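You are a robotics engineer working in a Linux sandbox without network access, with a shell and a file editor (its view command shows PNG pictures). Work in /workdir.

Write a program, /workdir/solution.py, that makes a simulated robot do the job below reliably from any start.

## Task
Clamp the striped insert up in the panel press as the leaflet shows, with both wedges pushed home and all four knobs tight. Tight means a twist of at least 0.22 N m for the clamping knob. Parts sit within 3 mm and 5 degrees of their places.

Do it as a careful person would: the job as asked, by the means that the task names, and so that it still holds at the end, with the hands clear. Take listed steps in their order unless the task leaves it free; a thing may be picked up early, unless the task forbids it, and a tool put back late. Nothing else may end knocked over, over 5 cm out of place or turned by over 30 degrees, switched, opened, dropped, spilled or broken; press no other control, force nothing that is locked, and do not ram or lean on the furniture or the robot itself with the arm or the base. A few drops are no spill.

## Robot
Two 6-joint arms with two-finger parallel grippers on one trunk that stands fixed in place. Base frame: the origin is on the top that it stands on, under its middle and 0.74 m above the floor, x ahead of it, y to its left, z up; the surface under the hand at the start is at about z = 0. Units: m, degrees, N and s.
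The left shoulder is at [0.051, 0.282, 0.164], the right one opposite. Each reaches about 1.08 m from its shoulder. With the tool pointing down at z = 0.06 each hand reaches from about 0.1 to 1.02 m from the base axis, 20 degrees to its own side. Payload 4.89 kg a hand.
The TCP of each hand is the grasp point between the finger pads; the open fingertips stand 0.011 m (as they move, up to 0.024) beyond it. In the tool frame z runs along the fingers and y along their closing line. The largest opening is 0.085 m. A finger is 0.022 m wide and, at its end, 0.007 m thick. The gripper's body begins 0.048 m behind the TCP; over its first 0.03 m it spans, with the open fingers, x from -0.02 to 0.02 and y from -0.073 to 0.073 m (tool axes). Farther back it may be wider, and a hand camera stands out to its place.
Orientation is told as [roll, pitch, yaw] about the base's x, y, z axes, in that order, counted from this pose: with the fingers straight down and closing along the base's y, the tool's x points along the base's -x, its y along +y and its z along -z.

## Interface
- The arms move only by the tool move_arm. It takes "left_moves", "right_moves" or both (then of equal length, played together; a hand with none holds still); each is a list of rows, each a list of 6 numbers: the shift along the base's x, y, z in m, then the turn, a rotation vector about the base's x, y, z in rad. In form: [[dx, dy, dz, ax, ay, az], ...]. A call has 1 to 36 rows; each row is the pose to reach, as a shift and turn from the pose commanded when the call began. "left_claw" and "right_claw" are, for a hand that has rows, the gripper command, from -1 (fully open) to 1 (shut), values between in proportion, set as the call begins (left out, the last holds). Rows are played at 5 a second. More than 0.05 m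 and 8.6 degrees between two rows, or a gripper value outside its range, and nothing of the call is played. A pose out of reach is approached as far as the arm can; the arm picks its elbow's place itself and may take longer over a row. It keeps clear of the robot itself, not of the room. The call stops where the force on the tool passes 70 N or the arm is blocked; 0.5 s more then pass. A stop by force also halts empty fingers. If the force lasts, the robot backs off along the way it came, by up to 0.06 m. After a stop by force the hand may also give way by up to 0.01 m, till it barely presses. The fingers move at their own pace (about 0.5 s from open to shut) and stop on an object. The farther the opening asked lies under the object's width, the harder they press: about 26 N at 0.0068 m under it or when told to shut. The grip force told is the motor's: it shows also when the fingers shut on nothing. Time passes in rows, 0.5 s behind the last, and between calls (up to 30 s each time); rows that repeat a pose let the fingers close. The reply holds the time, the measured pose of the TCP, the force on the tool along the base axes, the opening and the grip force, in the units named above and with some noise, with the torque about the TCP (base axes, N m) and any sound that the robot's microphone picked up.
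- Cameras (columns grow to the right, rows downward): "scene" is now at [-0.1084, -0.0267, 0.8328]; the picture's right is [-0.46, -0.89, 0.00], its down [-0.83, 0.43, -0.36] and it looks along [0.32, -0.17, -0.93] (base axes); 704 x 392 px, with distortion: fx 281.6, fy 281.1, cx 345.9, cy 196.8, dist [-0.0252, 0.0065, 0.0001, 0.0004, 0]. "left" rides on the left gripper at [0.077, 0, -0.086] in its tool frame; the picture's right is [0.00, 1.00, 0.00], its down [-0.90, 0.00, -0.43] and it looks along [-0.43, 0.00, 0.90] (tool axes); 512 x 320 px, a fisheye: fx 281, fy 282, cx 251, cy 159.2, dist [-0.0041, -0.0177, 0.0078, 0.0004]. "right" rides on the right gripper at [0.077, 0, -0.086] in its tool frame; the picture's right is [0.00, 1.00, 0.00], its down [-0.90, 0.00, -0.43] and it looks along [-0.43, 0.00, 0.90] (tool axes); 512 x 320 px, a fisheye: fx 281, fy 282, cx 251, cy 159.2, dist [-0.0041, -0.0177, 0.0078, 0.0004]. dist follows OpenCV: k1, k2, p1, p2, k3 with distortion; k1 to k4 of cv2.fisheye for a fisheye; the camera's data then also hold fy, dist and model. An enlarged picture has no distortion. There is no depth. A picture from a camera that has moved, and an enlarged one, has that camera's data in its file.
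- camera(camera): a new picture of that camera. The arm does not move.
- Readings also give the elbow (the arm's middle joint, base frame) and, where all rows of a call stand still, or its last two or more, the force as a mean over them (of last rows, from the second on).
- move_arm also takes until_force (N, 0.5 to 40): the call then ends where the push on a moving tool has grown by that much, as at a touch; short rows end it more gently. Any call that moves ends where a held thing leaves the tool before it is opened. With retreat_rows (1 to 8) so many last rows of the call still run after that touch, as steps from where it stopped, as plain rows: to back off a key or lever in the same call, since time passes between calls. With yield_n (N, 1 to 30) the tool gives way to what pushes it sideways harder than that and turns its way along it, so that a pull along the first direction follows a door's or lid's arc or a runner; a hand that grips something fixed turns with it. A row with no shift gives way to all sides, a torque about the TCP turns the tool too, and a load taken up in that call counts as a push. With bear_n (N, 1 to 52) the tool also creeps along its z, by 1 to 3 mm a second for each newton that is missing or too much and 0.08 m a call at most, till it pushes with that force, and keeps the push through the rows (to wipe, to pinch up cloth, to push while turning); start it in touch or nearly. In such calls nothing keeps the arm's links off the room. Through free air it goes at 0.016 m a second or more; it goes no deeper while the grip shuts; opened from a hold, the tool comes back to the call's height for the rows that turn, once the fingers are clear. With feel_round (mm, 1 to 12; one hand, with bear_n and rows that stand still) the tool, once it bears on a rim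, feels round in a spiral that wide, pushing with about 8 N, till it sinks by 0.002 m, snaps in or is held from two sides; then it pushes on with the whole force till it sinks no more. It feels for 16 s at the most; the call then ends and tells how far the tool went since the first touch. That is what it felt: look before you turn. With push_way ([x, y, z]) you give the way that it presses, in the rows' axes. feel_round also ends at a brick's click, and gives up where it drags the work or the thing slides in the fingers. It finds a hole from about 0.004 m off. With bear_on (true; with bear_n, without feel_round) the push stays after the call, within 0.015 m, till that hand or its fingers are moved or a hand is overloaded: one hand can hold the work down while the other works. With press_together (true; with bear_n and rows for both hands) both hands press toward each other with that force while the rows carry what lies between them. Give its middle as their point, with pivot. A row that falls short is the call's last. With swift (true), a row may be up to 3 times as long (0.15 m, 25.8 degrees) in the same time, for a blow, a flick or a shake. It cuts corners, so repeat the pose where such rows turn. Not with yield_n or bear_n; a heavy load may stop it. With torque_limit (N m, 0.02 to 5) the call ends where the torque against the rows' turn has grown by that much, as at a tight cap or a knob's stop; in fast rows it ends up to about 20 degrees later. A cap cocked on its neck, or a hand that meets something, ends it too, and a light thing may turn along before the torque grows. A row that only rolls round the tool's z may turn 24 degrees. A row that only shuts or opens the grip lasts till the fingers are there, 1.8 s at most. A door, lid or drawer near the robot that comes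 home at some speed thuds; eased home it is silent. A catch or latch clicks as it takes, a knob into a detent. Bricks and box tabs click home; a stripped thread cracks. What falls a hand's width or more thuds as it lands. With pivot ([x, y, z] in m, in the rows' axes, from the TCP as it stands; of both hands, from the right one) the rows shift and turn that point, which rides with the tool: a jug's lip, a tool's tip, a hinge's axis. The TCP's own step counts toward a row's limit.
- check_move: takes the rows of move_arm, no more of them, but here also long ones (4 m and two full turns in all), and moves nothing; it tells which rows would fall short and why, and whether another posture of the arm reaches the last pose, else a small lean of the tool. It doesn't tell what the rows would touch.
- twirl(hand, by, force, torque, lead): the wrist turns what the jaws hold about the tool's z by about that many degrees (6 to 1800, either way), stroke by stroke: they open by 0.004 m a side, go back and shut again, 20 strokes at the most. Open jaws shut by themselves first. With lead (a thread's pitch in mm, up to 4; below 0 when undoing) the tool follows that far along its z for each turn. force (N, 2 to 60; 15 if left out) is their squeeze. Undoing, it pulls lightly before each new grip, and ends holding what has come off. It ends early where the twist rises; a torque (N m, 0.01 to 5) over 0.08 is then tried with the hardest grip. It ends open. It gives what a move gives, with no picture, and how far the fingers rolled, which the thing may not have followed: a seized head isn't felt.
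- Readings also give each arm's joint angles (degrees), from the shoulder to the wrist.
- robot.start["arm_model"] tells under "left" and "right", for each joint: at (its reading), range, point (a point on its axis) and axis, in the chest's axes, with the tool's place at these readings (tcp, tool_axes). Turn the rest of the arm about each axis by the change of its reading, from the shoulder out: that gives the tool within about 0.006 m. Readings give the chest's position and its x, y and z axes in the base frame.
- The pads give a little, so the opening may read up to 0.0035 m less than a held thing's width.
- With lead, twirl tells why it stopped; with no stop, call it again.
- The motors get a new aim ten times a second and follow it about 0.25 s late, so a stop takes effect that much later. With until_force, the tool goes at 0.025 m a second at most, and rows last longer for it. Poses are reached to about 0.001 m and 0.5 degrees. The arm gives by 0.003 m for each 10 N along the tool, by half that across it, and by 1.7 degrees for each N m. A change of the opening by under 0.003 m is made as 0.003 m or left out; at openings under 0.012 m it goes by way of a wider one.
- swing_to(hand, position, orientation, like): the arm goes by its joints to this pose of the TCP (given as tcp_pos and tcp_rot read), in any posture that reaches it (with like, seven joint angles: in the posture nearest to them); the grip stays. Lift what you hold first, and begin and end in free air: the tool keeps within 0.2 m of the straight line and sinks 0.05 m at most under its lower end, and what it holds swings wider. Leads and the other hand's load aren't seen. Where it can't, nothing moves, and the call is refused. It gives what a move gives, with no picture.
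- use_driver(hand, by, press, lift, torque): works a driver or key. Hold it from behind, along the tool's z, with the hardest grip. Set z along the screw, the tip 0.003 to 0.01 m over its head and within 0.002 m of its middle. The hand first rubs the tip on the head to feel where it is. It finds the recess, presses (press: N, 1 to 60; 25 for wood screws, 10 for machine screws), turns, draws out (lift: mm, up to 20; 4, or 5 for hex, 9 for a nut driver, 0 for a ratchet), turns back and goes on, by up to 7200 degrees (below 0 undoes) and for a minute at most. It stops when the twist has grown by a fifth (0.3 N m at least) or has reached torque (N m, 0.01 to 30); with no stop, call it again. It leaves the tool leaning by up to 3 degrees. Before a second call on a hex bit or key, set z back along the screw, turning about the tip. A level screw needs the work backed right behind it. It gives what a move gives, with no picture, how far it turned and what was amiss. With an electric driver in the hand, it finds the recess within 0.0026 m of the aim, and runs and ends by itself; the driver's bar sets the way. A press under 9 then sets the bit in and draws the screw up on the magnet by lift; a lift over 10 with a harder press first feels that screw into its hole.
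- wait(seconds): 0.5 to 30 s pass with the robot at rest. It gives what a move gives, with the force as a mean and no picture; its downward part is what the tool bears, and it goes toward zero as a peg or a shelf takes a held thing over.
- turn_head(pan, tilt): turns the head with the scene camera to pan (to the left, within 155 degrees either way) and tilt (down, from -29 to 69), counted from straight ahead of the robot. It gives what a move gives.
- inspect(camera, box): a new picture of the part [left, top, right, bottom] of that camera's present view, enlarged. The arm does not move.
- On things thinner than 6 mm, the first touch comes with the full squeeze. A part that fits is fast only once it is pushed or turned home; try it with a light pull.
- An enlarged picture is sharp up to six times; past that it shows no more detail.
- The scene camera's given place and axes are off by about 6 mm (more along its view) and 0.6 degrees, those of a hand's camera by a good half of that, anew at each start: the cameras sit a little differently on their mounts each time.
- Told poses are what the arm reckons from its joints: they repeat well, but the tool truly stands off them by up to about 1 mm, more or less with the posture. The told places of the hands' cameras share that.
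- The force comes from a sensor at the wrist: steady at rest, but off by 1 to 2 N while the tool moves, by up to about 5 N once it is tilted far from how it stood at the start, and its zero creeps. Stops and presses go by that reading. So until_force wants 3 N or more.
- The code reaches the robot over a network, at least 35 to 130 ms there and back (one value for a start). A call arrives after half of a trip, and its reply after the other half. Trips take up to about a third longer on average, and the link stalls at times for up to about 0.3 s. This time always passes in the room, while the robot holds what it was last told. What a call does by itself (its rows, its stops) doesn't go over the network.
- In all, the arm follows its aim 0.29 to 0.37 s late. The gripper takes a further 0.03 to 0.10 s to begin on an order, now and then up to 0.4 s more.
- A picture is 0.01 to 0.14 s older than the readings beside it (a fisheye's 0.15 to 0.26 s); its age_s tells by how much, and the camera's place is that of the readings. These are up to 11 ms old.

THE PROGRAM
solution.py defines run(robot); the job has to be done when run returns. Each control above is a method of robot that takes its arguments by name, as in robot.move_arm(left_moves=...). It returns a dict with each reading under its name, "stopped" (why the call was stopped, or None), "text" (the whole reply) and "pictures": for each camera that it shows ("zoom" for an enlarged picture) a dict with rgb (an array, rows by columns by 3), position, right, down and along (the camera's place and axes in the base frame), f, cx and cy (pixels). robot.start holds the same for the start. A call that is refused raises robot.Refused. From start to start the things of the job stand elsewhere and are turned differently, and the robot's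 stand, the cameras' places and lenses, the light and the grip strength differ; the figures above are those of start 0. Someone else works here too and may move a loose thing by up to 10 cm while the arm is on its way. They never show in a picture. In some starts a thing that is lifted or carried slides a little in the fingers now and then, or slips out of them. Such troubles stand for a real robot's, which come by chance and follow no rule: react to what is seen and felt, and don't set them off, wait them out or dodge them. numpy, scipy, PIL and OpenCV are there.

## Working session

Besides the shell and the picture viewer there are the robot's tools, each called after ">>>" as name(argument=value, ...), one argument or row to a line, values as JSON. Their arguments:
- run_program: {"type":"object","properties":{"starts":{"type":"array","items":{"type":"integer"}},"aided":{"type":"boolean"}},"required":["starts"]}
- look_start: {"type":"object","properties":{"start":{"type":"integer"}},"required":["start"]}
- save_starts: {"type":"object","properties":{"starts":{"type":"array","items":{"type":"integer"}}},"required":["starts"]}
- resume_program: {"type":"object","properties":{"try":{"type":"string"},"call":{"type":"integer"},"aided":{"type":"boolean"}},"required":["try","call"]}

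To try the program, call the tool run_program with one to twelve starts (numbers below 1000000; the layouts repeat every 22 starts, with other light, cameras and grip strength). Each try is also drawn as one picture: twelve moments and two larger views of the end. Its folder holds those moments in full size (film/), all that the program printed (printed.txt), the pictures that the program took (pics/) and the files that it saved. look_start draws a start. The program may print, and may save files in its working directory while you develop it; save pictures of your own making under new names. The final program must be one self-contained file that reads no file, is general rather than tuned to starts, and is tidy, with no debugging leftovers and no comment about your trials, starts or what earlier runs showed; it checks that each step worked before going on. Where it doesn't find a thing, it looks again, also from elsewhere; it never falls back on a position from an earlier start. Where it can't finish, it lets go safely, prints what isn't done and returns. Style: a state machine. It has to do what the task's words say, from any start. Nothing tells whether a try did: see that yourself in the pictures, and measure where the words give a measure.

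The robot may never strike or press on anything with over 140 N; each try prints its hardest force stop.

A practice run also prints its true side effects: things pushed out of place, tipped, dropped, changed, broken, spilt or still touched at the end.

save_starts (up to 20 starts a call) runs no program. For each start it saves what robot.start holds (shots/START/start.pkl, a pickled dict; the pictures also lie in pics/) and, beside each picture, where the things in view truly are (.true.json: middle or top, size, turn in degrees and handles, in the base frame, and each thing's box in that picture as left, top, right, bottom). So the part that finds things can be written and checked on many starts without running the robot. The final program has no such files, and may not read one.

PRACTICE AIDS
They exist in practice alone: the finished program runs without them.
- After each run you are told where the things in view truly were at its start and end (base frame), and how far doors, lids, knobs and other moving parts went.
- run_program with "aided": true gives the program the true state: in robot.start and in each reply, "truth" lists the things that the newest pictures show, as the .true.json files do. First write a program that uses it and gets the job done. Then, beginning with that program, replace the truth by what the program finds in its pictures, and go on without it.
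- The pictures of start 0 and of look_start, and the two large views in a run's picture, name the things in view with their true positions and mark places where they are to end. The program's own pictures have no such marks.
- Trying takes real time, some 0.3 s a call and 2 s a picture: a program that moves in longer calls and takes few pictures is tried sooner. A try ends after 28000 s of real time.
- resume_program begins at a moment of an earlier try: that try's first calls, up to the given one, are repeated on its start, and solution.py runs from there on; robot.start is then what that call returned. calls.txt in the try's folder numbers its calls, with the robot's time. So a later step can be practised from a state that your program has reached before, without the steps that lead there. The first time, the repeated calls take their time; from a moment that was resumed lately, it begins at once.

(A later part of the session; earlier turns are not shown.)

```bash
cd /workdir && cat src/4_plan.py src/5_cell.py | head -c 29000
```

```text
# ---------------------------------------------------------------- room to move

CRUISE = 0.115
TALL = 0.1
KNOB_OPENING = 0.043


class Room:
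    """What stands in the way, as points on the tops of things. What overhangs counts as solid."""

    def __init__(self, points):
        self.points = points

    def near(self, point, radius):
        return Room(self.points[np.linalg.norm(self.points[:, :2] - point[:2], axis=1) < radius])

    def between(self, low, high=np.inf):
        return Room(self.points[(self.points[:, 2] > low) & (self.points[:, 2] <= high)])

    def offsets(self, pose, boxes, enough):
        """How far beside and how far under each box the points are that may come within this distance."""
        points = self.points[self.points[:, 2] > pose[2] + boxes[:, 4].min() - enough]
        x, y = to_local(level(pose), points[:, :2]).T
        close = ((x > boxes[:, 0].min() - enough) & (x < boxes[:, 1].max() + enough)
                 & (abs(y) < boxes[:, 3].max() + enough))
        x, y, z = x[close], abs(y[close]), points[close, 2]
        x0, x1, y0, y1, underside = boxes.T[..., None]
        beside = np.hypot(np.maximum(x0 - x, x - x1).clip(0), np.maximum(y0 - y, y - y1).clip(0))
        return beside, pose[2] + underside - z

    def clearance(self, pose, boxes, enough=0.02):
        """The least distance from these boxes of a hand at this pose to anything."""
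        beside, under = self.offsets(pose, boxes, enough)
        return float(np.hypot(beside, under.clip(0)).min(initial=enough))

    def floor(self, pose, boxes, margin, over=0.014):
        """The height, that of the pose at least, at which the boxes pass over all that is within the margin."""
        beside, under = self.offsets(pose, boxes, max(margin, over))
        return pose[2] + float((over - under[beside <= margin]).max(initial=0.0))


def part_box(part, droop=0.0):
    """A part as a box in the frame in which it is given."""
    body = part.body
    x, y = body.outline.T
    return np.array([(x.min(), x.max(), 0.0, abs(y).max(), body.foot - droop)])


def space_round(part, room, enough):
    """How near the part is to anything that rises over its underside."""
    return room.clearance(pose_at(part.frame, 0.0), part_box(Part(part.kind, np.zeros(3), -1.0)), enough)


@dataclass
class Grip:
    """A way to set the hand on something. load is the part in the hand's level frame, shift a way to drag it."""
    pose: np.ndarray
    opening: float
    cost: float = 0.0
    part: Part = None
    load: Part = None
    shift: np.ndarray = None


def holds(part):
    """Places of the hand in a part's frame, each with a cost. They keep a part's end under the camera."""
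    kind = part.kind
    if kind.tint is None:
        lean = np.radians(part.tilt) * [1, -1]
        return [(compose((0, 0, yaw), (aside, 0, 0)), 200 * abs(aside) + 12 * abs(to_local((0, 0, yaw), lean)[1]))
                for yaw in range(0, 360, 60 if kind is KNOB and not part.astray else 15)
                for aside in ((0.0, 0.0065, -0.0065) if any(part.tilt) else (0.0,))]
    if kind is WEDGE:
        return [((0.023, 0.0, 0.0), 0.0), ((0.023, 0.0, 180.0), 1.5), ((0.008, 0.0, 0.0), 3.0), ((0.008, 0.0, 180.0), 3.5)]
    least = kind.length / 2 - (0.081 if kind is CAUL else 0.074)
    return [(compose((0, 0, flip), (-least - more, 0, 0)), 40 * more)
            for flip in (0.0, 180.0) for more in (0.0, 0.008, 0.016, 0.024)]


def grip_depth(part):
    """How far under a part's top the fingertips go."""
    if part.kind is WASHER:
        return 0.0045 if part.z == RAIL_TOP or any(part.tilt) else 0.0033
    return {BAR: 0.007, WEDGE: 0.009, CAUL: 0.014, KNOB: 0.012}.get(part.kind, 0.010)


def grips_on(part, room):
    """The grips for which there is room, best first."""
    kind, grips, depth = part.kind, [], grip_depth(part)
    room = room.near(part.frame, kind.length / 2 + 0.13)
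    if space_round(part, room.between(TALL), 0.005) < 0.005:
        return grips
    if part.z != RAIL_TOP:
        room = room.between(part.body.foot + 0.001)
    for place, cost in holds(part):
        spot = np.array([place[0] * (kind.tint is not None), 0.0, kind.height / 2])
        x, y, z = posed(part.state, spot) - posed(part.state * [1, 1, 1, 1, 0, 0], spot)
        frame, span = compose(part.frame + [x, y, 0], place), kind.span(place[0])
        pose = pose_at(frame, max(part.z + z + kind.height - depth, -0.0003) + tip_length(span))
        margin, opening = max((min(0.7 * play, room.clearance(pose, hand_boxes(span + 2 * play))), span + 2 * play)
                              for play in (0.007, 0.0045, 0.003, 0.002))
        overhead = room.between(TALL).clearance(pose, hand_boxes(opening))
        if margin > 0.0013 and overhead > 0.004:
            load = Part(kind, relative(frame, part.frame), part.z - pose[2], tilt=part.tilt)
            grips.append(Grip(pose, opening, cost + 1000 * (0.005 - margin) + 50 * (0.02 - overhead), part, load))
    return sorted(grips, key=lambda grip: grip.cost)


def fingertips_on(part):
    """Ways to bear on a part's top: with both fingertips, or with one of the open hand."""
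    kind = part.kind
    opening = max(0.0, 0.4 * kind.length - 0.016)
    for turn, aside in itertools.product((90.0, -90.0), (0.0, 0.005, -0.005)):
        yield compose(part.frame, (0.0, aside, turn)), opening, 100 * abs(aside)
    for share, yaw, finger in itertools.product((0.0, 0.35, -0.35), range(0, 360, 15), (0.046, -0.046)):
        spot = to_world(part.frame, (share * kind.length, 0.0))
        yield compose((*spot, yaw), (0.0, finger, 0.0)), FULL_OPENING, 3.0 + 5 * abs(share)


def drags_for(part, room):
    """Ways to draw a hemmed-in part to where it can be taken, best first."""
    kind, drags = part.kind, []
    room = room.near(part.frame, kind.length / 2 + 0.22)
    beside = room.between(part.z + 0.003, TALL)
    tightest = space_round(part, beside, 0.003)
    for way in ring(1.0, 8) @ turn_z(part.frame[2])[:2, :2].T:
        ends = []
        for length in np.arange(0.004, 0.09, 0.004):
            moved = Part(kind, part.frame + [*(way * length), 0], part.z, tilt=part.tilt)
            if space_round(moved, beside, 0.003) < tightest - 1e-4 or len(ends) > 4:
                break
            ends += [(grip.cost + 50 * length, length) for grip in grips_on(moved, room)[:1]]
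        for frame, opening, cost in fingertips_on(part) if ends else ():
            pose, shift = pose_at(frame, part.z + kind.height + tip_length(opening)), way * min(ends)[1]
            margin = min(room.clearance(pose + [*(shift * share), 0, 0], hand_boxes(opening), 0.008)
                         for share in (0.0, 0.5, 1.0))
            if margin > 0.002:
                drags.append(Grip(pose, opening, min(ends)[0] + cost + 300 * (0.008 - margin), part, shift=shift))
    return sorted(drags, key=lambda drag: drag.cost)


def sweep(arm, pose, room):
    """The highest and the lowest yaw of the widest roll that the hand can make round a knob here."""
    room, boxes = room.between(TALL).near(pose, 0.2), hand_boxes(KNOB_OPENING)

    def free(yaw):
        turned = np.array([*pose[:3], yaw])
        return room.clearance(turned, boxes) > 0.002 and arm.clear_of_itself(turned, boxes)

    yaws = arm.heading(pose)[0] + np.arange(160, -161, -2.5)
    widest = max((list(run) for is_free, run in itertools.groupby(yaws, free) if is_free), key=len, default=[])
    if len(widest) < 4:
        raise Trouble("there is no room to turn the knob")
    return widest[0], widest[-1]


def courses(arm, start, goal):
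    """Ways across: straight, round the arm's base, and with the turn or a bend in one half."""
    def through(*corners):
        path = [corners[0]]
        for a, b in zip(corners, corners[1:]):
            count = 1 + int(np.linalg.norm(b[:2] - a[:2]) / 0.015 + abs(b[3] - a[3]) / 8)
            path += list(np.linspace(a, b, count + 1)[1:])

    yield through(start, goal)
    yield through(start, *arm.arc(start, goal, 8))
    middle = (start + goal) / 2
    for ahead, yaw in itertools.product((0.0, 0.12), (start[3], goal[3])):
        yield through(start, np.array([middle[0] + ahead, *middle[1:3], yaw]), goal)


def routes(arm, goal, boxes, room, lowest):
    """Clear paths to a pose that stay as low as what they cross allows, best first."""
    start, goal = arm.aim, arm.unwound(goal)
    low, tall = room.between(-1.0, TALL), room.between(TALL)
    margin = 0.9 * min(tall.clearance(pose, boxes) for pose in (start, goal))
    found = []
    for path in courses(arm, start, goal):
        path[:, 2] = lowest
        floors = np.array([max(low.floor(pose, boxes, 0.018), tall.floor(pose, boxes, margin)) for pose in path])
        floors[[0, -1]] = np.maximum(floors[[0, -1]], [start[2], goal[2]])
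        moves = abs(np.diff(path, axis=0))
        along = np.r_[0.0, np.cumsum(np.hypot(moves[:, 0], moves[:, 1]) + 0.0015 * moves[:, 3])]
        path[:, 2] = (floors - (abs(along[:, None] - along) - 0.015).clip(0)).max(1)
        if floors.max() < 0.42 and all(arm.clear_of_itself(pose, boxes) for pose in path):
            found.append((floors.max() + 0.2 * along[-1], [*path, goal]))
    return [path for _, path in sorted(found, key=lambda way: way[0])]


# ---------------------------------------------------------------- the bench and the arms

GAZES = ((0, 62), (0, 52), (-20, 58), (20, 58))


class Cell:
    """The two arms and what is known of the bench."""

    def __init__(self, robot):
        self.robot = robot
        self.arms = [Arm(robot, hand) for hand in HANDS]
        self.press = None
        self.gaze = GAZES[0]
        self.scene_press = None
        self.feet = [Prism(ring(0.085, 16, arm.base), 0.0, top) for top in (0.05, 0.25) for arm in self.arms]
        self.fixed = np.vstack([prism.roof() for prism in POST + self.feet])
        self.shades = []
        self.loose = []
        self.vacant = []
        self.seated = []
        self.load = None

    # -- what is where

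    def on_press(self, pose):
        """A pose that is given in the press's frame, in the base frame."""
        return pose_at(compose(self.press, level(pose)), pose[2])

    def bodies(self, without=None, loose=None):
        """The press, what sits in it and the loose parts."""
        parts = [*(self.loose if loose is None else loose),
                 *(part.placed(self.press) for part in self.seated if part is not without)]
        return [prism.placed(self.press) for prism in PRESS_BODY] + [p.body for p in parts if p is not without]

    def room(self, without=None):
        return Room(np.vstack([self.fixed, *(prism.roof() for prism in self.bodies(without))]))

    def boxes(self, opening=None):
        """The hand at its present opening and at this one, and its load, which may droop on the way."""
        boxes = hand_boxes(self.arm.width)
        if opening is not None:
            boxes = np.vstack([boxes[:5], hand_boxes(opening)])
        return boxes if self.load is None else np.vstack([boxes, part_box(self.load, 0.08 * self.load.kind.length)])

    # -- moving about

    def park(self, arm):
        if arm.parked:
            return
        heading, reach = arm.heading(arm.aim)
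        up = pose_at(level(arm.aim), max(arm.aim[2], min(0.38, arm.ceiling(arm.aim))))
        high = np.array([*arm.point_at(heading, min(reach, 0.72)), 0.38, arm.aim[3]])
        ready = arm.raised(np.clip(arm.side * heading, -15, 160), 0.38)
        if not arm.follow([up, high, *arm.arc(high, ready), *arm.arc(ready, arm.raised(160, 0.45))]):
            raise Trouble(f"the {arm.hand} arm was stopped on its way aside")
        arm.parked = True

    def use(self, arm):
        """Make this the working arm, with the other one out of its way."""
        for other in self.arms:
            if other is not arm:
                self.park(other)
        self.arm, was_parked, arm.parked = arm, arm.parked, False
        if was_parked and not arm.follow(arm.arc(arm.aim, arm.raised(-15, 0.38))):
            raise Trouble(f"the {arm.hand} arm was stopped on its way to the bench")
        if arm.press is not None:
            self.press = arm.press

    def route(self, goal, then=None, opening=None):
        """A path to the goal that the arm can follow, and on to a second pose; None if there is none."""
        arm = self.arm
        beyond = [] if then is None else [arm.unwound(then)]
        if any(abs(arm.roll(pose)) > ROLL_LIMIT for pose in (goal, *beyond)):
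            return None
        lowest = CRUISE if self.load is None else 0.034 - self.load.body.foot
        for path in routes(arm, goal, self.boxes(opening), self.room(), lowest)[:3]:
            if not arm.shortfall(path + beyond):
                return path
        return None

    def travel(self, path, opening=None):
        """Follow a path, the slower the nearer it comes to things."""
        if path is None:
            raise Trouble("no clear way leads there")
        room, boxes = self.room(), self.boxes(opening)
        gaps = np.array([room.clearance(pose, boxes, 0.075) for pose in (self.arm.aim, *path)])
        steps = np.clip(0.6 * np.minimum(gaps[1:], gaps[:-1]), 0.012, 0.045 if self.load is None else 0.02)
        if not self.arm.follow(path, step=steps, hold=2, opening=opening):
            raise Trouble(f"the arm was stopped on its way: {self.arm.reply['stopped']}")
        self.arm.settle()

    def effort(self, arm, pose):
        """What it costs to work at this pose with this arm."""
        reach = arm.heading(pose)[1]
        if not 0.16 < reach < 0.88 or abs(arm.roll(pose)) > ROLL_LIMIT:
            return np.inf
        return 30 * max(0.0, 0.25 - reach, reach - 0.7) + abs(arm.roll(pose)) / 200

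    def reach(self, grips, above, extra=lambda arm, grip: 0.0):
        """Bring an empty hand this far over the cheapest grip that an arm can get to; that grip."""
        options = [(grip.cost + self.effort(arm, grip.pose) + extra(arm, grip)
                    + (abs(wrap(grip.pose[3] - arm.aim[3])) / 200 if arm is self.arm else 2.0), arm, grip)
                   for grip in grips for arm in self.arms]
        options = sorted((option for option in options if option[0] < np.inf), key=lambda option: option[0])
        for arm in dict.fromkeys(option[1] for option in options):
            self.use(arm)
            for grip in [option[2] for option in options if option[1] is arm][:10]:
                path = self.route(grip.pose + [0, 0, above, 0], grip.pose, grip.opening)
                if path:
                    self.travel(path, grip.opening)
                    return grip
        return None

    def shift(self, pose, step=0.012, **options):
        if not self.arm.line(pose, step=step, **options):
            raise Trouble(f"the hand was stopped: {self.arm.reply['stopped']}")

    def height(self, z):
        """The present aim at another height."""
        return pose_at(level(self.arm.aim), z)

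    def rise(self, by=0.03, to=CRUISE):
        pose = self.height(max(to, self.arm.aim[2] + by))
        if self.load is not None or not self.arm.line(pose, step=0.012, hold=1):
            self.shift(pose, hold=1)
        self.arm.settle()

    def lower(self, z, force=6.0, step=0.004):
        """Go down to this height or to a touch; how far above it the hand ends."""
        self.arm.line(self.height(z), step=step, until_force=force)
        return self.arm.position[2] - z

    def grip(self, opening):
        """Set the opening and wait for the fingers."""
        self.arm.send([self.arm.aim], opening)

    def holding(self, kind):
        """Whether the fingers stand as wide as a part of this kind."""
        narrowest, widest = (0.011, 0.021) if kind is WEDGE else (kind.width, kind.width)
        return narrowest - 0.0035 < self.arm.width < widest + 0.002 and self.arm.read("grasp_force") > 5

    # -- looking

    def overview(self):
        for arm in self.arms:
            self.park(arm)
        self.robot.turn_head(pan=self.gaze[0], tilt=self.gaze[1])
        boxes = [[u - 125, v - 69, u + 125, v + 69] for u in (235, 465) for v in (160, 285)]
        return [View(self.robot.inspect(camera="scene", box=b)["pictures"]["zoom"]) for b in boxes]

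    def calibrate(self, arm):
        """Find the press with this hand's camera from several sides, and with it the camera's true mount."""
        self.use(arm)
        corners = to_world(self.press, np.insert(PLATE, 2, FENCE_TOP, axis=1))
        views = []
        for x, y, z, yaw in ((0.0, 0.06, 0.24, 0), (0.0, -0.09, 0.18, 0), (0.0, -0.02, 0.16, -90),
                             (-0.03, 0.0, 0.16, -170), (0.03, 0.03, 0.14, 80)):
            path = self.route(self.on_press((x, arm.side * y, z, arm.side * yaw)), opening=FULL_OPENING)
            if path:
                self.travel(path, FULL_OPENING)
                views.append(arm.look(corners))
        if len(views) < 3:
            raise Trouble("the press can't be looked at from enough sides")
        state = [*self.press[:2], 0.0, self.press[2], 0.0, 0.0]
        rough = fit_edges(views[:1], PRESS_EDGES, state, [0.012, 0.012, 0.004, 1.0, 0, 0])
        fit = fit_edges(views, PRESS_EDGES, rough.state * [1, 1, 0, 1, 0, 0], [0.004, 0.004, 0, 0.6, 0, 0],
                        mount_spread=[0.003] * 3 + [0.4] * 3)
        if not fit.holds(0.7, 500):
            raise Trouble("the hand's camera doesn't make out the press")
        arm.mount, arm.press = fit.mount, fit.frame
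        self.press = arm.press

    def map_fixtures(self, views, seen_press):
        """Note the leaflet and the wall."""
        leaflet, back = find_leaflet(views, seen_press), find_back_edge(views, seen_press)
        wall = compose(self.press, (back + 0.005, 0.0, 0.0))
        self.fixed = np.vstack([prism.roof() for prism in POST + self.feet + [p.placed(wall) for p in WALL]])
        self.shades = [Prism(box(0.0, 1.0, -1.0, 1.0), 0.0, 0.001).placed(wall), *POST[:2], *self.feet[:2]]
        if leaflet is not None:
            leaflet = compose(self.press, relative(seen_press, leaflet))
            self.fixed = np.vstack([self.fixed, to_world(leaflet, LEAFLET_POINTS)])
            self.shades.append(LEAFLET_SHADE.placed(leaflet))

    def note(self, found, wanted):
        """Keep the likeliest of these findings and of the older ones as the loose parts.

        The neighbours' things lie farther off.
        """
        def likelihood(part):
            return part.score - 0.2 * (abs(to_local(self.press, part.frame[:2])[1]) > 0.44)
        older = [part for part in self.loose if not any(overlap(part, new) and part.kind is new.kind for new in found)]
        self.loose = []
        for part in sorted(found + older, key=likelihood, reverse=True):
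            if wanted.count(part.kind) > sum(other.kind is part.kind for other in self.loose):
                self.loose.append(part)

    def map_parts(self, views, seen, kinds, wanted):
        """Find loose parts in the overview, after laying its press on the one that the hands saw."""
        offset = compose(seen.frame, inverse(self.press))
        views = [view.within(offset, seen.state[2]) for view in views]
        found = find_parts(views, kinds, (-0.12, -0.62), (0.75, 0.62), self.bodies(loose=[]) + self.shades)
        self.note([part for part in found
                   if not any(part.kind is gone.kind and overlap(part, gone) for gone in self.vacant)], wanted)

    def map_behind_press(self, wanted):
        """The press hides what lies close behind it from the head: look there with a hand."""
        strip = to_world(self.press, box(0.11, 0.21, -0.21, 0.21))
        if self.hover(strip.mean(0), 0.24):
            view = self.arm.look(np.insert(strip, 2, 0.0, axis=1))
            kinds = [kind for kind in KINDS if kind is not WASHER]
            found = find_parts([view], kinds, strip.min(0), strip.max(0), self.bodies(loose=[]) + self.shades)
            self.note([part for part in found if part.score > 0.7], wanted)

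    def map_rail(self):
        """The washers lie on a rail: its ridge runs along the line that most of them are on."""
        spots = np.array([part.frame[:2] for part in self.loose if part.kind is WASHER])
        lines = [np.array([*a, math.degrees(math.atan2(*(b - a)[::-1]))])
                 for a, b in itertools.combinations(spots, 2)]
        if lines:
            line = min(lines, key=lambda f: np.minimum(abs(to_local(f, spots)[:, 1]), 0.01).sum())
            along = to_local(line, spots)[:, 0]
            ridge = Prism(box(along.min() - 0.04, along.max() + 0.04, -0.004, 0.004), 0.0, RAIL_TOP)
            self.fixed = np.vstack([self.fixed, ridge.placed(line).roof()])

    def locate(self, part):
        """Look for the part under the hand, and note it and its neighbours where they are. None if it's gone."""
        reach = part.kind.length / 2 + 0.035
        view = self.arm.look(np.insert(ring(reach, 12, part.frame[:2]), 2, part.z + 0.01, axis=1))
        self.loose.remove(part)
        cover = [prism.placed(self.press) for prism in PRESS_BODY] + self.shades
        if part.astray:
            found = [refine([view], part, cover, 0.002)]
        else:
            low, high = part.frame[:2] - reach - 0.02, part.frame[:2] + reach + 0.02
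            found = find_parts([view], [part.kind], low, high, cover, part.z)
        found = [p for p in found if p.score > (0.55 if part.astray else 0.65) and p.distance(part.frame) < 0.03]
        if not found:
            self.vacant.append(part)
            return None
        part = min(found, key=lambda p: p.distance(part.frame))
        for index, other in enumerate(self.loose):
            if space_round(part, Room(other.body.roof()), 0.035) < 0.035:
                seen = refine([view], other, [*cover, part.body], 0.004)
                if seen.score > 0.6:
                    self.loose[index] = seen
        self.loose.append(part)
        return part

    def measure_load(self, slack):
        """Look where the part is in the hand; the view."""
        arm, load = self.arm, self.load
        frame, z = level(arm.pose), arm.position[2]
        near, reach = load.body.outline[:, 0].min(), load.kind.width / 2 + 0.015 + slack
        window = box(max(near - 0.02 - slack, -0.11), 0.02, -reach, reach)
        view = arm.look(to_world(frame, np.insert(window, 2, z + load.z + load.kind.height, axis=1)))
        held = fit_held(view.within(frame, z), load, slack) if self.holding(load.kind) else None
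        if held is None:
            raise Trouble(f"the {load.kind.name} doesn't show in the hand as it should")
        self.load = held
        if abs(held.tilt[0]) > (2.8 if held.kind.length >= BAR.length else 6.0):
            raise Trouble(f"the {load.kind.name} has tipped in the fingers")
        return view

    def press_in(self, view):
        """The press's frame as a view from the hand shows it."""
        cover = [part.placed(self.press).body for part in self.seated]
        if self.load is not None:
            cover.append(self.load.placed(level(self.arm.pose), self.arm.position[2]).body)
        fit = fit_edges([view.within(self.press, 0.0, cover)], PRESS_EDGES, np.zeros(6),
                        [0.0006, 0.0006, 0, 0.1, 0, 0], search=False)
        return compose(self.press, fit.frame) if fit.holds(0.55, 12) else self.press

    def inspect_seat(self, part, slack=0.002):
        """The fit, in the press's frame, of a part that should sit there; None if it doesn't show."""
        kind = part.kind
        corners = posed(part.placed(self.press).state, kind.edges.points)
        view = self.arm.look(np.vstack([corners + [dx, dy, 0] for dx, dy in ring(0.02, 4)]))
        view = view.within(self.press_in(view))
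        view.cover += PRESS_BODY[1:] + [other.body for other in self.seated if other.body.top > part.body.top + 0.001]
        spread = {WASHER: [0.0005, 0.0005, 0.004, 0, 0, 0], KNOB: [0.0005, 0.0005, 0.004, 20.0, 0, 0]}.get(
            kind, [slack, slack, 0.0005, 0.7, 1.0, 0])
        fit = fit_edges([view], kind.edges, part.state, spread)
        return fit if fit.holds(0.55, 20) else None

    def hover(self, point, z):
        """Bring an open hand over this spot, or near it; whether that could be done."""
        room, boxes = self.room(), hand_boxes(FULL_OPENING)
        grips = [Grip(np.array([*(point[:2] + aside), z, yaw]), FULL_OPENING, 40 * np.linalg.norm(aside))
                 for aside in (np.zeros(2), *ring(0.04, 8), *ring(0.08, 8)) for yaw in range(0, 360, 45)]
        return self.reach([grip for grip in grips if room.clearance(grip.pose, boxes) > 0.012], 0.0) is not None

    def rested(self, part):
        """The part set level on what is under it, if that is how it lies."""
        flat = Part(part.kind, part.frame, 0.0, part.score)
        under = Room(np.vstack([self.fixed, *(prism.roof() for prism in self.bodies(loose=[]))]))
        footprint = part_box(Part(part.kind, np.zeros(3))) * 0.7
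        flat.z = round(under.between(0.0, part.z + 0.004).floor(pose_at(part.frame, 0.0), footprint, 0.001, 0.0), 4)
        along, across = np.radians(part.tilt) * [part.kind.length / 2, part.kind.width / 2]
        return flat if abs(part.z - flat.z) < 0.004 and abs(along) < 0.0025 and abs(across) < 0.0025 else part

    def scan(self, kind, point, wanted):
        """Look down on this spot from three places, and note the parts of this kind there, however they lie."""
        if not self.hover(point, 0.22):
            return
        arm, reach = self.arm, 0.12 + kind.length / 2
        window = np.insert(ring(reach, 12, point[:2]), 2, 0.02, axis=1)
        views, middle = [arm.look(window)], arm.aim
        for aside in to_world((0, 0, middle[3]), [(-0.04, 0.05), (-0.04, -0.05), (0.04, 0.05), (0.04, -0.05)]):
            path = self.route(middle + [*aside, 0, 0]) if len(views) < 3 else None
            if path:
                self.travel(path)
                views.append(arm.look(window))
        seated = [part.placed(self.press) for part in self.seated if part.kind is kind]
        found = find_strays(views, kind, point[:2] - reach, point[:2] + reach, self.bodies(loose=[]) + self.shades)
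        found = [part for part in found if not any(overlap(part, other) and part.z < other.z + 0.01 for other in seated)]
        self.note([self.rested(part) for part in distinct(found)], wanted)
```

```bash
cd /workdir && cat src/4_plan.py src/5_cell.py | tail -c +29001; cat src/6_job.py | head -c 24000
```

```text
# ---------------------------------------------------------------- the job

WEDGE_HOME = 0.0665
LEAD = 0.00125
RUN_DOWN = 1500.0
TIGHT = 0.4
PATIENCE = 10


@dataclass(eq=False)
class Step:
    """A part's place in the press, and where it is set down before it is pushed there."""
    home: Part
    landing: np.ndarray


def leaflet_steps():
    steps, edge = [], FENCE_X
    for kind in (MAPLE, WALNUT, PADAUK, WALNUT, MAPLE, BAR):
        home = np.array([edge - kind.width / 2, 0.0, 90.0])
        steps.append(Step(Part(kind, home, PLATE_TOP), home - [0.0088 if kind is BAR else 0.018, 0, 0]))
        edge -= kind.width
    for side in (-1, 1):
        home = np.array([edge - 0.0076, side * WEDGE_HOME, side * 94.09])
        steps.append(Step(Part(WEDGE, home, PLATE_TOP), home + [-0.0022, side * 0.031, 0]))
    caul_z = PLATE_TOP + MAPLE.height
    seats = [Part(CAUL, np.array([0.0, y, 0.0]), caul_z) for y in (-STUD_Y, STUD_Y)]
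    for kind, z in ((WASHER, caul_z + CAUL.height), (KNOB, caul_z + CAUL.height + WASHER.height)):
        seats += [Part(kind, np.array([*stud, 0.0]), z) for stud in STUDS]
    return steps + [Step(seat, seat.frame) for seat in seats]


class Job(Cell):
    """The state machine. Each state is a method that returns the next one."""

    def __init__(self, robot):
        super().__init__(robot)
        self.steps = leaflet_steps()
        self.slack_knobs = [step.home for step in self.steps if step.home.kind is KNOB]
        self.slack_knobs.sort(key=lambda knob: (knob.frame[1], -knob.frame[0]))
        self.surveyed = False
        self.part = None
        self.way = None
        self.placed = None
        self.lost_at = None
        self.blocked = []
        self.troubles = 0
        self.repeats = 0

    def run(self, state):
        while state is not None:
            try:
                state = state()
            except (Trouble, self.robot.Refused) as trouble:
                print(f"{state.__name__}: {trouble}")
                self.troubles += 1
                state = self.recover if self.troubles < PATIENCE else self.give_up

    @property
    def step(self):
        return self.steps[0]

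    @property
    def kind(self):
        return self.step.home.kind

    @property
    def due(self):
        """The steps that may come next: like parts in like places are taken in any order."""
        return list(itertools.takewhile(lambda step: step.home.kind is self.kind, self.steps))

    @property
    def wanted(self):
        return [step.home.kind for step in self.steps]

    @property
    def at_hand(self):
        """The loose parts of the kind that is due."""
        return [part for part in self.loose if part.kind is self.kind]

    @property
    def height_to_pass(self):
        """How far over its seat the present part clears what it has to go into."""
        top = STUD_TOP if self.kind in (CAUL, WASHER, KNOB) else PLATE_TOP + MAPLE.height
        return top - self.step.home.z

    def choose(self, step):
        self.steps.insert(0, self.steps.pop(self.steps.index(step)))

    def landings(self, step, load, press):
        """The poses of the hand that bring this load to a step's landing."""
        period = 15.0 if load.kind.tint is None else load.kind.period
        return [pose_at(compose(compose(press, step.landing + [0, 0, turn]), inverse(load.frame)), step.home.z - load.z)
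                for turn in np.arange(0, 360, period)]

    # -- finding and taking a part

    def survey(self):
        """Find the press, calibrate the hands' cameras on it, and map the bench."""
        self.gaze = GAZES[self.troubles % len(GAZES)]
        views = self.overview()
        seen = find_press(views)
        if seen is None:
            raise Trouble("the press isn't in sight")
        self.press, self.scene_press = seen.frame, seen
        levelled = [view.within(np.zeros(3), seen.state[2]) for view in views]
        self.map_fixtures(levelled, seen.frame)
        for arm in self.arms:
            self.calibrate(arm)
        self.map_fixtures(levelled, seen.frame)
        self.map_parts(views, seen, KINDS, self.wanted)
        self.map_rail()
        self.map_behind_press(self.wanted)
        self.surveyed, self.troubles = True, 0
        return self.approach

    def ways_to_take(self, parts):
        """Grips on these parts, and drags too where no grip is an easy one."""
        ways = [grip for part in parts for grip in grips_on(part, self.room(part))]
        if not ways or (min(way.cost for way in ways) > 2.5 and self.repeats < 2):
            ways += [drag for part in parts for drag in drags_for(part, self.room(part))]
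        for way, pose in itertools.product(ways, self.blocked):
            way.cost += 3.0 * (np.linalg.norm(way.pose[:2] - pose[:2]) < 0.005 and abs(wrap(way.pose[3] - pose[3])) < 8)
        return ways

    def placing_effort(self, arm, way):
        if way.load is None:
            return 1.5
        return min(5.0, *(self.effort(arm, pose) for step in self.due
                          for pose in self.landings(step, way.load, self.press)))

    def approach(self):
        """Bring a hand over the easiest part of the kind that is due, and look at it. One that is astray goes first."""
        if not self.steps:
            return self.tighten
        if not self.at_hand:
            return self.search
        parts = [part for part in self.at_hand if part.astray] or self.at_hand
        way = self.reach(self.ways_to_take(parts), 0.085, self.placing_effort)
        self.part = parts[0] if way is None else way.part
        self.lost_at = self.part.frame[:2]
        if way is None:
            self.vacant.append(self.part)
            raise Trouble(f"no hand can get at a {self.kind.name}")
        self.part = self.locate(self.part)
        if self.part is None:
            raise Trouble(f"the {self.kind.name} isn't where it was seen")
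        return self.close_in

    def close_in(self):
        """Set the hand just over the part; the hand that has seen it, if it can."""
        self.way = self.reach(self.ways_to_take([self.part]), 0.03,
                              lambda arm, way: self.placing_effort(arm, way) + 20 * (arm is not self.arm))
        if self.way is None:
            raise Trouble(f"there is no room to take the {self.kind.name}")
        return self.pick if self.way.shift is None else self.draw_clear

    def pick(self):
        """Take the part and lift it. One that lay aslant is laid down level first."""
        part, grip = self.part, self.way
        if self.lower(grip.pose[2]) > max(0.0022, grip_depth(part) - 0.005):
            self.blocked.append(grip.pose)
            raise Trouble(f"the fingers met something beside the {part.kind.name}")
        self.grip(0.0)
        if not self.holding(part.kind):
            raise Trouble(f"the fingers didn't shut on the {part.kind.name}")
        self.load = Part(part.kind, grip.load.frame, part.z - self.arm.position[2], tilt=part.tilt)
        self.loose.remove(part)
        self.shift(self.height(self.arm.aim[2] + 0.02), step=0.007, hold=1)
        self.repeats = 0
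        if any(part.tilt):
            return self.put_aside
        self.measure_load(0.008)
        return self.carry

    def draw_clear(self):
        """Draw a part that is hemmed in a little way along the bench, with fingertips on its top."""
        part, drag = self.part, self.way
        self.repeats += 1
        if self.repeats > 5 or self.lower(drag.pose[2] - 0.002, step=0.003) > 0.0055:
            self.blocked.append(drag.pose)
            raise Trouble(f"the {part.kind.name} can't be drawn clear")
        self.arm.line(self.arm.aim + [*drag.shift, 0, 0], step=0.002, bear_n=8.0)
        self.rise()
        part.frame = part.frame + [*drag.shift, 0]
        return self.approach

    # -- putting it in its place

    def carry(self):
        """Take the load over its landing; a knob so that the wrist has its whole roll ahead."""
        arm, room, options = self.arm, self.room(), []
        boxes = hand_boxes(arm.width + 0.006)
        for step in self.due:
            poses = self.landings(step, self.load, self.press)
            if self.kind is KNOB:
                poses = [np.array([*poses[0][:3], sweep(arm, poses[0], room)[0]])]
            options += [(self.effort(arm, pose) + abs(arm.unwound(pose)[3] - arm.aim[3]) / 200
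                         + np.linalg.norm(pose[:2] - arm.aim[:2])
                         - 200 * room.clearance(pose + [0, 0, 0.012, 0], boxes), step, pose) for pose in poses]
        for _, step, pose in sorted(options, key=lambda option: option[0])[:10]:
            path = self.route(pose + [0, 0, self.height_to_pass + 0.012, 0], pose)
            if path:
                self.choose(step)
                self.travel(path)
                return self.seat
        raise Trouble(f"this hand can't take the {self.kind.name} to its place")

    def line_up(self, slack, above):
        """Look, and bring the load this far over its landing; the hand's pose at the landing."""
        arm = self.arm
        press = self.press_in(self.measure_load(slack))
        poses = self.landings(self.step, self.load, press)
        pose = arm.unwound(min(poses, key=lambda p: abs(wrap(p[3] - arm.aim[3]))))
        if self.kind.tint is None:
            over_stud = (*compose(press, self.step.landing)[:2], arm.aim[3])
            pose = pose_at(compose(over_stud, (*-self.load.frame[:2], 0)), pose[2])
        elif self.kind.length == BAR.length:
            pose = pose_at(compose(level(pose), (-0.0003, 0.0, 0.0)), pose[2])
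        self.shift(pose + [0, 0, above, 0], hold=2)
        return pose

    def wiggle(self, pose, offsets):
        """Slide the load about on what it has met, bearing lightly, and go down again."""
        arm = self.arm
        z = arm.position[2] - 0.0015
        arm.follow([pose_at(compose(level(pose), (x, y, 0.0)), z) for x, y in offsets], step=0.001, until_force=20.0)
        arm.line(pose_at(level(pose), z))
        self.lower(pose[2], step=0.003)

    def seat(self):
        """Lower the load into its place. A washer is let go just over the caul, which a push there would tip."""
        arm, kind = self.arm, self.kind
        above = self.height_to_pass + 0.004
        self.line_up(0.006, above + 0.002)
        pose = self.line_up(0.0015, above)
        pose[:2] += np.clip(arm.aim[:2] - arm.position[:2], -0.0006, 0.0006)
        highest = pose[2] + {BAR: 0.0055, WASHER: 0.007, KNOB: 0.0105}.get(kind, 0.0025)
        pose[2] += 0.004 if kind in (WASHER, KNOB) else -0.002
        arm.line(pose, step=0.003, until_force=6.0)
        for radius in (0.0015, 0.0025):
            if arm.position[2] > highest:
                lengthwise = [(0, 0), (radius + 0.001, 0), (-radius - 0.001, 0)]
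                self.wiggle(pose, lengthwise if kind.length == BAR.length else ring(radius, 8))
        if arm.position[2] > highest:
            raise Trouble(f"the {kind.name} doesn't go down")
        return self.start_thread if kind is KNOB else self.let_go

    def note_placed(self):
        self.placed = Part(self.kind, self.step.landing.copy(), self.step.home.z)
        self.seated.append(self.placed)
        self.load, self.repeats = None, 0

    def let_go(self):
        self.grip(self.arm.width + (0.004 if self.kind is BAR else 0.0055))
        self.note_placed()
        self.rise()
        if self.kind.length == BAR.length:
            return self.push_up
        return self.drive_wedge if self.kind is WEDGE else self.check

    def set_fingers_down(self, x, y):
        """Set the shut fingers just over the plate at this spot of the press; their pose in its frame."""
        poses = [np.array([x, y, PLATE_TOP + 0.0035 + tip_length(0.0), yaw]) for yaw in (90.0, -90.0)]
        room, boxes = self.room().between(TALL), hand_boxes(0.0)
        grips = [Grip(pose, 0.0, -200 * room.clearance(pose, boxes)) for pose in map(self.on_press, poses)]
        grip = self.reach(grips, 0.02)
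        if grip is None:
            raise Trouble(f"no hand can get behind the {self.kind.name}")
        pose = poses[grip is grips[1]]
        self.arm.line(self.on_press(pose), step=0.004, until_force=6.0)
        if self.arm.position[2] > pose[2] + 0.002:
            raise Trouble(f"the fingers met something behind the {self.kind.name}")
        return pose

    def push_up(self):
        """Push the stave or bar against what is there before it."""
        part, home = self.placed, self.step.home
        pose = self.set_fingers_down(part.frame[0] - part.kind.width / 2 - 0.018, 0.0)
        pose[0] = home.frame[0] - part.kind.width / 2 - 0.0125
        self.arm.line(self.on_press(pose + [0.003, 0, 0, 0]), step=0.003, until_force=15.0)
        part.frame = home.frame.copy()
        self.shift(self.on_press(pose - [0.005, 0, 0, 0]))
        self.rise()
        return self.check

    def drive_wedge(self):
        """Push the wedge along the bar to its place: by its thick end, or back by its thin one."""
        wedge, home = self.placed, self.step.home
        out = math.copysign(1.0, wedge.frame[1] - home.frame[1])
        reach = out * (WEDGE.length / 2 + 0.011)
        pose = self.set_fingers_down(-0.082 if out * home.frame[1] > 0 else -0.088, wedge.frame[1] + reach + out * 0.006)
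        arm, pose[1] = self.arm, home.frame[1] + reach
        if arm.line(self.on_press(pose + [0, out * 0.002, 0, 0]), step=0.002, until_force=10.0):
            lag = np.clip(to_local(self.press, arm.position[:2])[1] - pose[1] - out * 0.002, -0.001, 0.001)
            arm.line(self.on_press(pose - [0, lag, 0, 0]), step=0.001, until_force=10.0)
        wedge.frame = np.array([home.frame[0], to_local(self.press, arm.position[:2])[1] - reach, home.frame[2]])
        self.shift(self.on_press(pose + [0, wedge.frame[1] - home.frame[1] + out * 0.005, 0, 0]))
        self.rise()
        return self.check

    def check(self):
        """Look whether the part sits in its place, and push it again if it doesn't."""
        part, home = self.placed, self.step.home
        spot = part.placed(self.press).frame
        seen = self.inspect_seat(part)
        if seen is None and self.hover(spot, 0.16):
            seen = self.inspect_seat(part, 0.006)
        if seen is not None:
            part.frame = seen.frame
            off = seen.frame - home.frame
            self.repeats += 1
            if part.kind is WEDGE and not -0.0012 < off[1] * np.sign(home.frame[1]) < 0.0015 and self.repeats < 4:
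                return self.drive_wedge
            if part.kind.length == BAR.length and off[0] < -0.0018 and self.repeats < 3:
                return self.push_up
        elif part.kind is not KNOB:
            self.seated.remove(part)
            self.placed, self.lost_at = None, spot[:2]
            raise Trouble(f"the {part.kind.name} doesn't show in its place")
        return self.tick_off

    def tick_off(self):
        self.steps.pop(0)
        self.placed, self.lost_at, self.troubles, self.repeats = None, None, 0, 0
        return self.approach

    # -- the knobs

    def start_thread(self):
        """Turn the knob a little on its stud; a light pull tells whether it has caught the thread."""
        arm = self.arm
        lowest = sweep(arm, arm.aim, self.room())[1]
        arm.send([self.height(arm.position[2] - 0.001)] * 2)
        arm.screw(np.clip(arm.aim[3] - lowest, 5.0, 60.0), 8.0, LEAD, torque_limit=0.2)
        pose = self.height(arm.position[2])
        arm.send([pose + [0, 0, 0.002, 0]] * 3)
        if arm.position[2] - pose[2] < 0.001:
            arm.send([pose])
            self.note_placed()
            return self.run_down
        self.repeats += 1
        if self.repeats % 3 == 0:
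            raise Trouble("the knob doesn't catch the thread")
        self.rise(0.012, 0.0)
        return self.carry

    def wind(self, most, rate, torque):
        """Screw the knob in the fingers down in strokes, to this torque; how far it turned."""
        arm, turned = self.arm, 0.0
        highest, lowest = sweep(arm, arm.aim, self.room())
        while turned < most - 1:
            if arm.aim[3] - lowest < 5:
                self.grip(KNOB_OPENING)
                if not arm.screw(arm.aim[3] - highest, 23.0):
                    raise Trouble(f"the hand was stopped: {arm.reply['stopped']}")
                self.grip(0.0)
            if not self.holding(KNOB):
                raise Trouble("the fingers didn't shut on the knob")
            before = arm.aim[3]
            went_on = arm.screw(min(before - lowest, most - turned, 36 * rate), rate, LEAD, torque_limit=torque)
            turned += before - arm.aim[3]
            if not went_on:
                if "torque" not in (arm.reply["stopped"] or ""):
                    raise Trouble(f"the hand was stopped: {arm.reply['stopped']}")
                break
        self.grip(KNOB_OPENING)
        self.rise(0.0, 0.125)
        return turned

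    def run_down(self):
        """Run the knob down to just over its washer: tightened alone, it would tip the caul."""
        self.wind(RUN_DOWN - 60, 23.0, 0.2)
        return self.check

    def tighten(self):
        """Tighten the knobs in turn. One is done when, at a later visit, it hardly gives any more."""
        if not self.slack_knobs:
            return self.finish
        knob, room = self.slack_knobs[0], self.room()
        for arm in sorted(self.arms, key=lambda arm: arm is not self.arm):
            pose = pose_at(compose(arm.press, knob.frame), knob.body.top - 0.011 + tip_length(KNOB.width))
            pose[3] = sweep(arm, pose, room)[0]
            if self.reach([Grip(pose, KNOB_OPENING)], 0.03, lambda other, _: 0.0 if other is arm else np.inf):
                break
        else:
            raise Trouble("no hand can get at a knob")
        if self.lower(pose[2]) > 0.003:
            raise Trouble("the fingers met something beside the knob")
        self.grip(0.0)
        turned = self.wind(2400.0, 9.0, TIGHT)
        if turned > 2390:
            raise Trouble("a knob turns without getting tight")
        self.slack_knobs.pop(0)
        self.repeats += 1
        if turned > 30 and self.repeats < 20:
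            self.slack_knobs.append(knob)
        return self.tighten

    def finish(self):
        for arm in self.arms:
            self.park(arm)
        return self.report

    def report(self):
        missing = [f"{self.wanted.count(kind)} x {kind.name}" for kind in KINDS if kind in self.wanted]
        undone = [f"not in place: {', '.join(missing)}"] if missing else []
        undone += [f"knobs not tight: {len(self.slack_knobs)}"] if self.slack_knobs else []
        print("Not done: " + "; ".join(undone) if undone else "Done: the insert is clamped up in the press.")
        return None

    # -- when something goes wrong

    def recover(self):
        """Get the hand up and find out what it holds."""
        arm = self.arm
        arm.wait()
        arm.resync()
        if self.load is not None and self.holding(self.load.kind):
            self.load.tilt = (20.0, 0.0)
            self.rise(0.02, 0.0)
            return self.put_aside
        if self.load is not None:
            self.load, self.lost_at = None, arm.aim[:2].copy()
        if self.part in self.loose:
            self.loose.remove(self.part)
        if arm.read("grasp_force") > 5 and arm.width > 0.002:
            self.grip(min(arm.width + 0.007, FULL_OPENING))
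        self.rise(0.0)
        if not self.surveyed:
            return self.survey
        if not self.steps:
            return self.tighten
        return self.search if self.placed is None else self.check

    def set_down(self):
        """Lower the load till it rests on something, and let go of it."""
        arm, load = self.arm, self.load
        self.lower(-load.z - 0.01, step=0.003)
        self.grip(arm.width + 0.012)
        self.loose.append(Part(load.kind, compose(level(arm.pose), load.frame), 0.0, 1.0))
        self.load = None
        self.rise()

    def put_aside(self):
        """Set the load down on a free spot of the bench, to take it anew."""
        arm, load, room = self.arm, self.load, self.room()
        boxes = np.vstack([hand_boxes(arm.width + 0.014), part_box(load)])
        poses = [self.on_press((x, y, -load.z, wrap(arm.aim[3] - self.press[2]) + turn)) for turn in (0, 90, -90)
                 for x in np.arange(-0.26, 0.25, 0.03) for y in np.arange(-0.36, 0.37, 0.03)]
        costs = [min(3.0, max(self.effort(other, pose) for other in self.arms)) + self.effort(arm, pose)
                 + 2 * np.linalg.norm(pose[:2] - arm.aim[:2]) - 150 * room.clearance(pose, boxes, 0.03) for pose in poses]
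        for index in np.argsort(costs)[:8]:
            pose = poses[index]
            path = self.route(pose + [0, 0, 0.045, 0], pose) if room.clearance(pose, boxes) > 0.006 else None
            if path:
                self.travel(path)
                self.set_down()
                return self.approach if self.troubles < PATIENCE else self.finish
        raise Trouble(f"there is no room to set the {load.kind.name} down")

    def search(self):
        """Find a missing part again: near where it was, in a new overview, then all over the bench."""
        kind = self.kind
        if self.lost_at is not None:
            self.scan(kind, self.lost_at, self.wanted)
        for step, part in itertools.product(self.due, self.at_hand):
            x, y, yaw = relative(step.home.placed(self.press).frame, part.frame)
            if np.linalg.norm([x, y, (part.z - step.home.z) / 2, wrap(yaw, kind.period) / 2000]) < 0.002:
                self.choose(step)
                self.loose.remove(part)
                self.seated.append(step.home)
                return self.tick_off
        if not self.at_hand:
            views = self.overview()
            seen = fit_edges(views, PRESS_EDGES, self.scene_press.state, [0.001, 0.001, 0.001, 0.2, 0, 0],
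                             self.bodies()[len(PRESS_BODY):])
            self.map_parts(views, seen, [kind], self.wanted)
        for spot in itertools.product((0.0, -0.22, 0.22), (0.0, -0.2, 0.2, -0.4, 0.4)):
            if not self.at_hand:
                self.scan(kind, to_world(self.press, spot), self.wanted)
        if not self.at_hand:
            self.troubles += 3
            self.vacant = []
            raise Trouble(f"no {kind.name} is in sight")
        return self.approach

    def give_up(self):
        """Put down what is held and clear the hands, as far as that can be done."""
        excess = self.troubles - PATIENCE
        if excess > 4:
            return self.report
        self.arm.wait()
        if self.load is None or not self.holding(self.load.kind):
            self.load = None
            self.grip(min(self.arm.width + 0.007, FULL_OPENING))
        elif excess < 2:
            return self.put_aside
        else:
            self.set_down()
        return self.finish


def run(robot):
    job = Job(robot)
    job.run(job.survey)
```

```bash
cd /workdir && cat src/6_job.py | tail -c +24001; cat dev/debug.py dev/inject.py
```

```text
# ---- development only: logging
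import pickle, time, traceback
np.set_printoptions(precision=4, suppress=True, linewidth=170)
_log = open("log.txt", "w")
def log(*a):
    print(*a, file=_log, flush=True)
_print = print
def print(*a, **k):
    if "file" in k: return _print(*a, **k)
    _print(*a, file=_log, flush=True)
    if ": " in str(a[0]) and "over its seat" not in str(a[0]): _print(*a)
_fit = fit_edges
def fit_edges(views, edges, state, spread, *a, **k):
    f = _fit(views, edges, state, spread, *a, **k)
    import sys
    who = sys._getframe(1).f_code.co_name
    if who != "refine":
        log("   fit", who, "d", np.round((f.state - np.array(state)) * [1e3, 1e3, 1e3, 1, 1, 1], 2), "sup", round(f.support, 2), f.count, *([np.round(f.mount * [1e3, 1e3, 1e3, 1, 1, 1], 2)] if k.get("mount_spread") else []))
    return f
CALLS = [0]
class Counted:
    def __init__(self, robot): self._r = robot
    def __getattr__(self, name):
        v = getattr(self._r, name)
        if name in ("start", "Refused"): return v
        def call(*a, **k):
            CALLS[0] += 1
            r = v(*a, **k)
            if name == "check_move":
                bad = [r[x] for x in r if "short" in x]
                if bad: log("   #", CALLS[0], "check", str(bad)[:90])
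            elif name == "inspect": log("   #", CALLS[0], "inspect", k)
            elif name in ("twirl",) or "feel_round" in k: log("   #", CALLS[0], name, {x: y for x, y in k.items() if "moves" not in x}, {x: y for x, y in r.items() if not x.startswith(("left_", "right_", "chest", "head", "text", "pictures", "truth"))})
            return r
        return call
_send = Arm.send
def send(self, path, opening=None, **o):
    ok = _send(self, path, opening, **o)
    log("   #", CALLS[0], self.hand[0], len(path), np.round(path[-1], 4), "" if opening is None else round(opening, 4), o or "", "err", np.round((self.position - path[-1][:3]) * 1e3, 1), self.read("tcp_rot")[:2], "F", self.force, "w", self.width, (self.reply["stopped"] or "")[:150], *[(x, y) for x, y in self.reply.items() if "sound" in x or "heard" in x])
    return ok
Arm.send = send
_look = Arm.look
def look(self, points):
    v = _look(self, points)
    w = copy.copy(v); w.logs = None; w.rgb = v.rgb.astype(np.uint8); w.cover = [(p.outline, p.foot, p.top) for p in v.cover]
    j = JOB[0]
    pickle.dump(dict(view=vars(w), pose=self.pose, width=self.width, press=j.press, load=None if j.load is None else (j.load.kind.name, j.load.frame, j.load.z),
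                     seated=[(p.kind.name, p.frame, p.z) for p in j.seated], loose=[(p.kind.name, p.frame, p.z) for p in j.loose]), open(f"look_{CALLS[0]}.pkl", "wb"))
    return v
Arm.look = look
JOB = [None]
_init = Job.__init__
def init(self, robot):
    JOB[0] = self; _init(self, robot)
Job.__init__ = init
def freeze(o, memo=None):
    memo = {} if memo is None else memo
    if id(o) in memo: return ("@ref", memo[id(o)][0])
    if isinstance(o, Kind): return ("@kind", o.name)
    if isinstance(o, Counted): return ("@robot",)
    if type(o).__name__ in ("Job", "Arm", "Part", "Prism", "Step", "Grip", "Room", "Fit", "Load"):
        memo[id(o)] = (len(memo), o)
        return ("@obj", type(o).__name__, memo[id(o)][0], {k: freeze(v, memo) for k, v in vars(o).items()})
    if isinstance(o, (list, tuple)): return ("@seq", type(o).__name__, [freeze(v, memo) for v in o])
    if isinstance(o, dict): return ("@dict", [(freeze(k, memo), freeze(np.zeros((*v.shape[:2], 0)) if k == "rgb" else v, memo)) for k, v in o.items() if k not in ("pictures", "text", "truth")])
    if isinstance(o, np.ndarray): return ("@arr", o.shape, o.astype(np.float32 if o.size > 1000 else float).tobytes())
    if isinstance(o, np.generic): return o.item()
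    if callable(o): return None
    return o
def _wrap(name):
    f = getattr(Job, name)
    def g(self):
        log("==", name, self.steps[0].home.kind.name if self.steps else "", "call", CALLS[0], "t", round(self.arm.reply["t"]), "cpu", round(time.process_time()))
        with open(f"state_{CALLS[0]}_{name}.pkl", "wb") as fh: pickle.dump(freeze(self), fh)
        return f(self)
    g.__name__ = name
    setattr(Job, name, g)
for _n, _f in list(vars(Job).items()):
    if hasattr(_f, '__code__') and _f.__code__.co_argcount == 1 and _n not in ("run", "note_placed", "set_down"): _wrap(_n)
_run = run
def run(robot):
    try: _run(Counted(robot))
    except Exception:
        log(traceback.format_exc()); raise
_wind = Job.wind
def wind(self, *a):
    t = _wind(self, *a); log("   wound", round(t)); return t
Job.wind = wind


# ---- development only: drop parts on purpose on the way, to practise the recovery
import random
RNG = [None]; DROPS = {}
def truth_of(job, kind):
    out = []
    for t in job.arm.reply.get("truth") or TRUTH[0] or []:
        if kind.name.split()[-1] in t["name"] and kind.name.split()[0] in t["name"]:
            out.append((t["centre"], t["yaw"], t["tilt"], t["foot_top_z"]))
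    return out
TRUTH = [None]
_getattr = Counted.__getattr__
def getattr2(self, name):
    v = _getattr(self, name)
    if name != "inspect": return v
    def call(*a, **k):
        r = v(*a, **k); TRUTH[0] = r.get("truth"); return r
    return call
Counted.__getattr__ = getattr2
_travel = Cell.travel
def travel(self, path, opening=None):
    import sys
    if RNG[0] is None: RNG[0] = random.Random(int(self.robot.start["pictures"]["scene"]["rgb"].sum()))
    rng = RNG[0]
    if path and self.load is not None and sys._getframe(1).f_code.co_name == "carry":
        key = len(self.steps)
        if DROPS.get(key, 0) < 1 and rng.random() < CHANCE.get(self.load.kind.name, 0.3):
            DROPS[key] = DROPS.get(key, 0) + 1
            cut = max(1, min(len(path), int(len(path) * (0.05 + 1.1 * rng.random() ** 0.6))))
            _travel(self, path[:cut], opening)
            self.arm.send([self.arm.aim] * 2, self.arm.width + 0.008)
            self.arm.send([self.arm.aim], 0.0)
            log("   dropped at", self.arm.aim)
            raise Trouble("injected slip")
    return _travel(self, path, opening)
Cell.travel = travel
CHANCE = {"washer": 0.5, "knob": 0.5, "caul": 0.5, "wedge": 0.5}
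_scan = Cell.scan
def scan(self, kind, point, wanted):
    _scan(self, kind, point, wanted)
    log("   scan", kind.name, point, "found", [(p.state, round(p.score, 2)) for p in self.loose if p.kind is kind and p.distance(point) < .25])
    log("   truth", [t for t in truth_of(self, kind) if np.hypot(t[0][0] - point[0], t[0][1] - point[1]) < .25])
Cell.scan = scan
```

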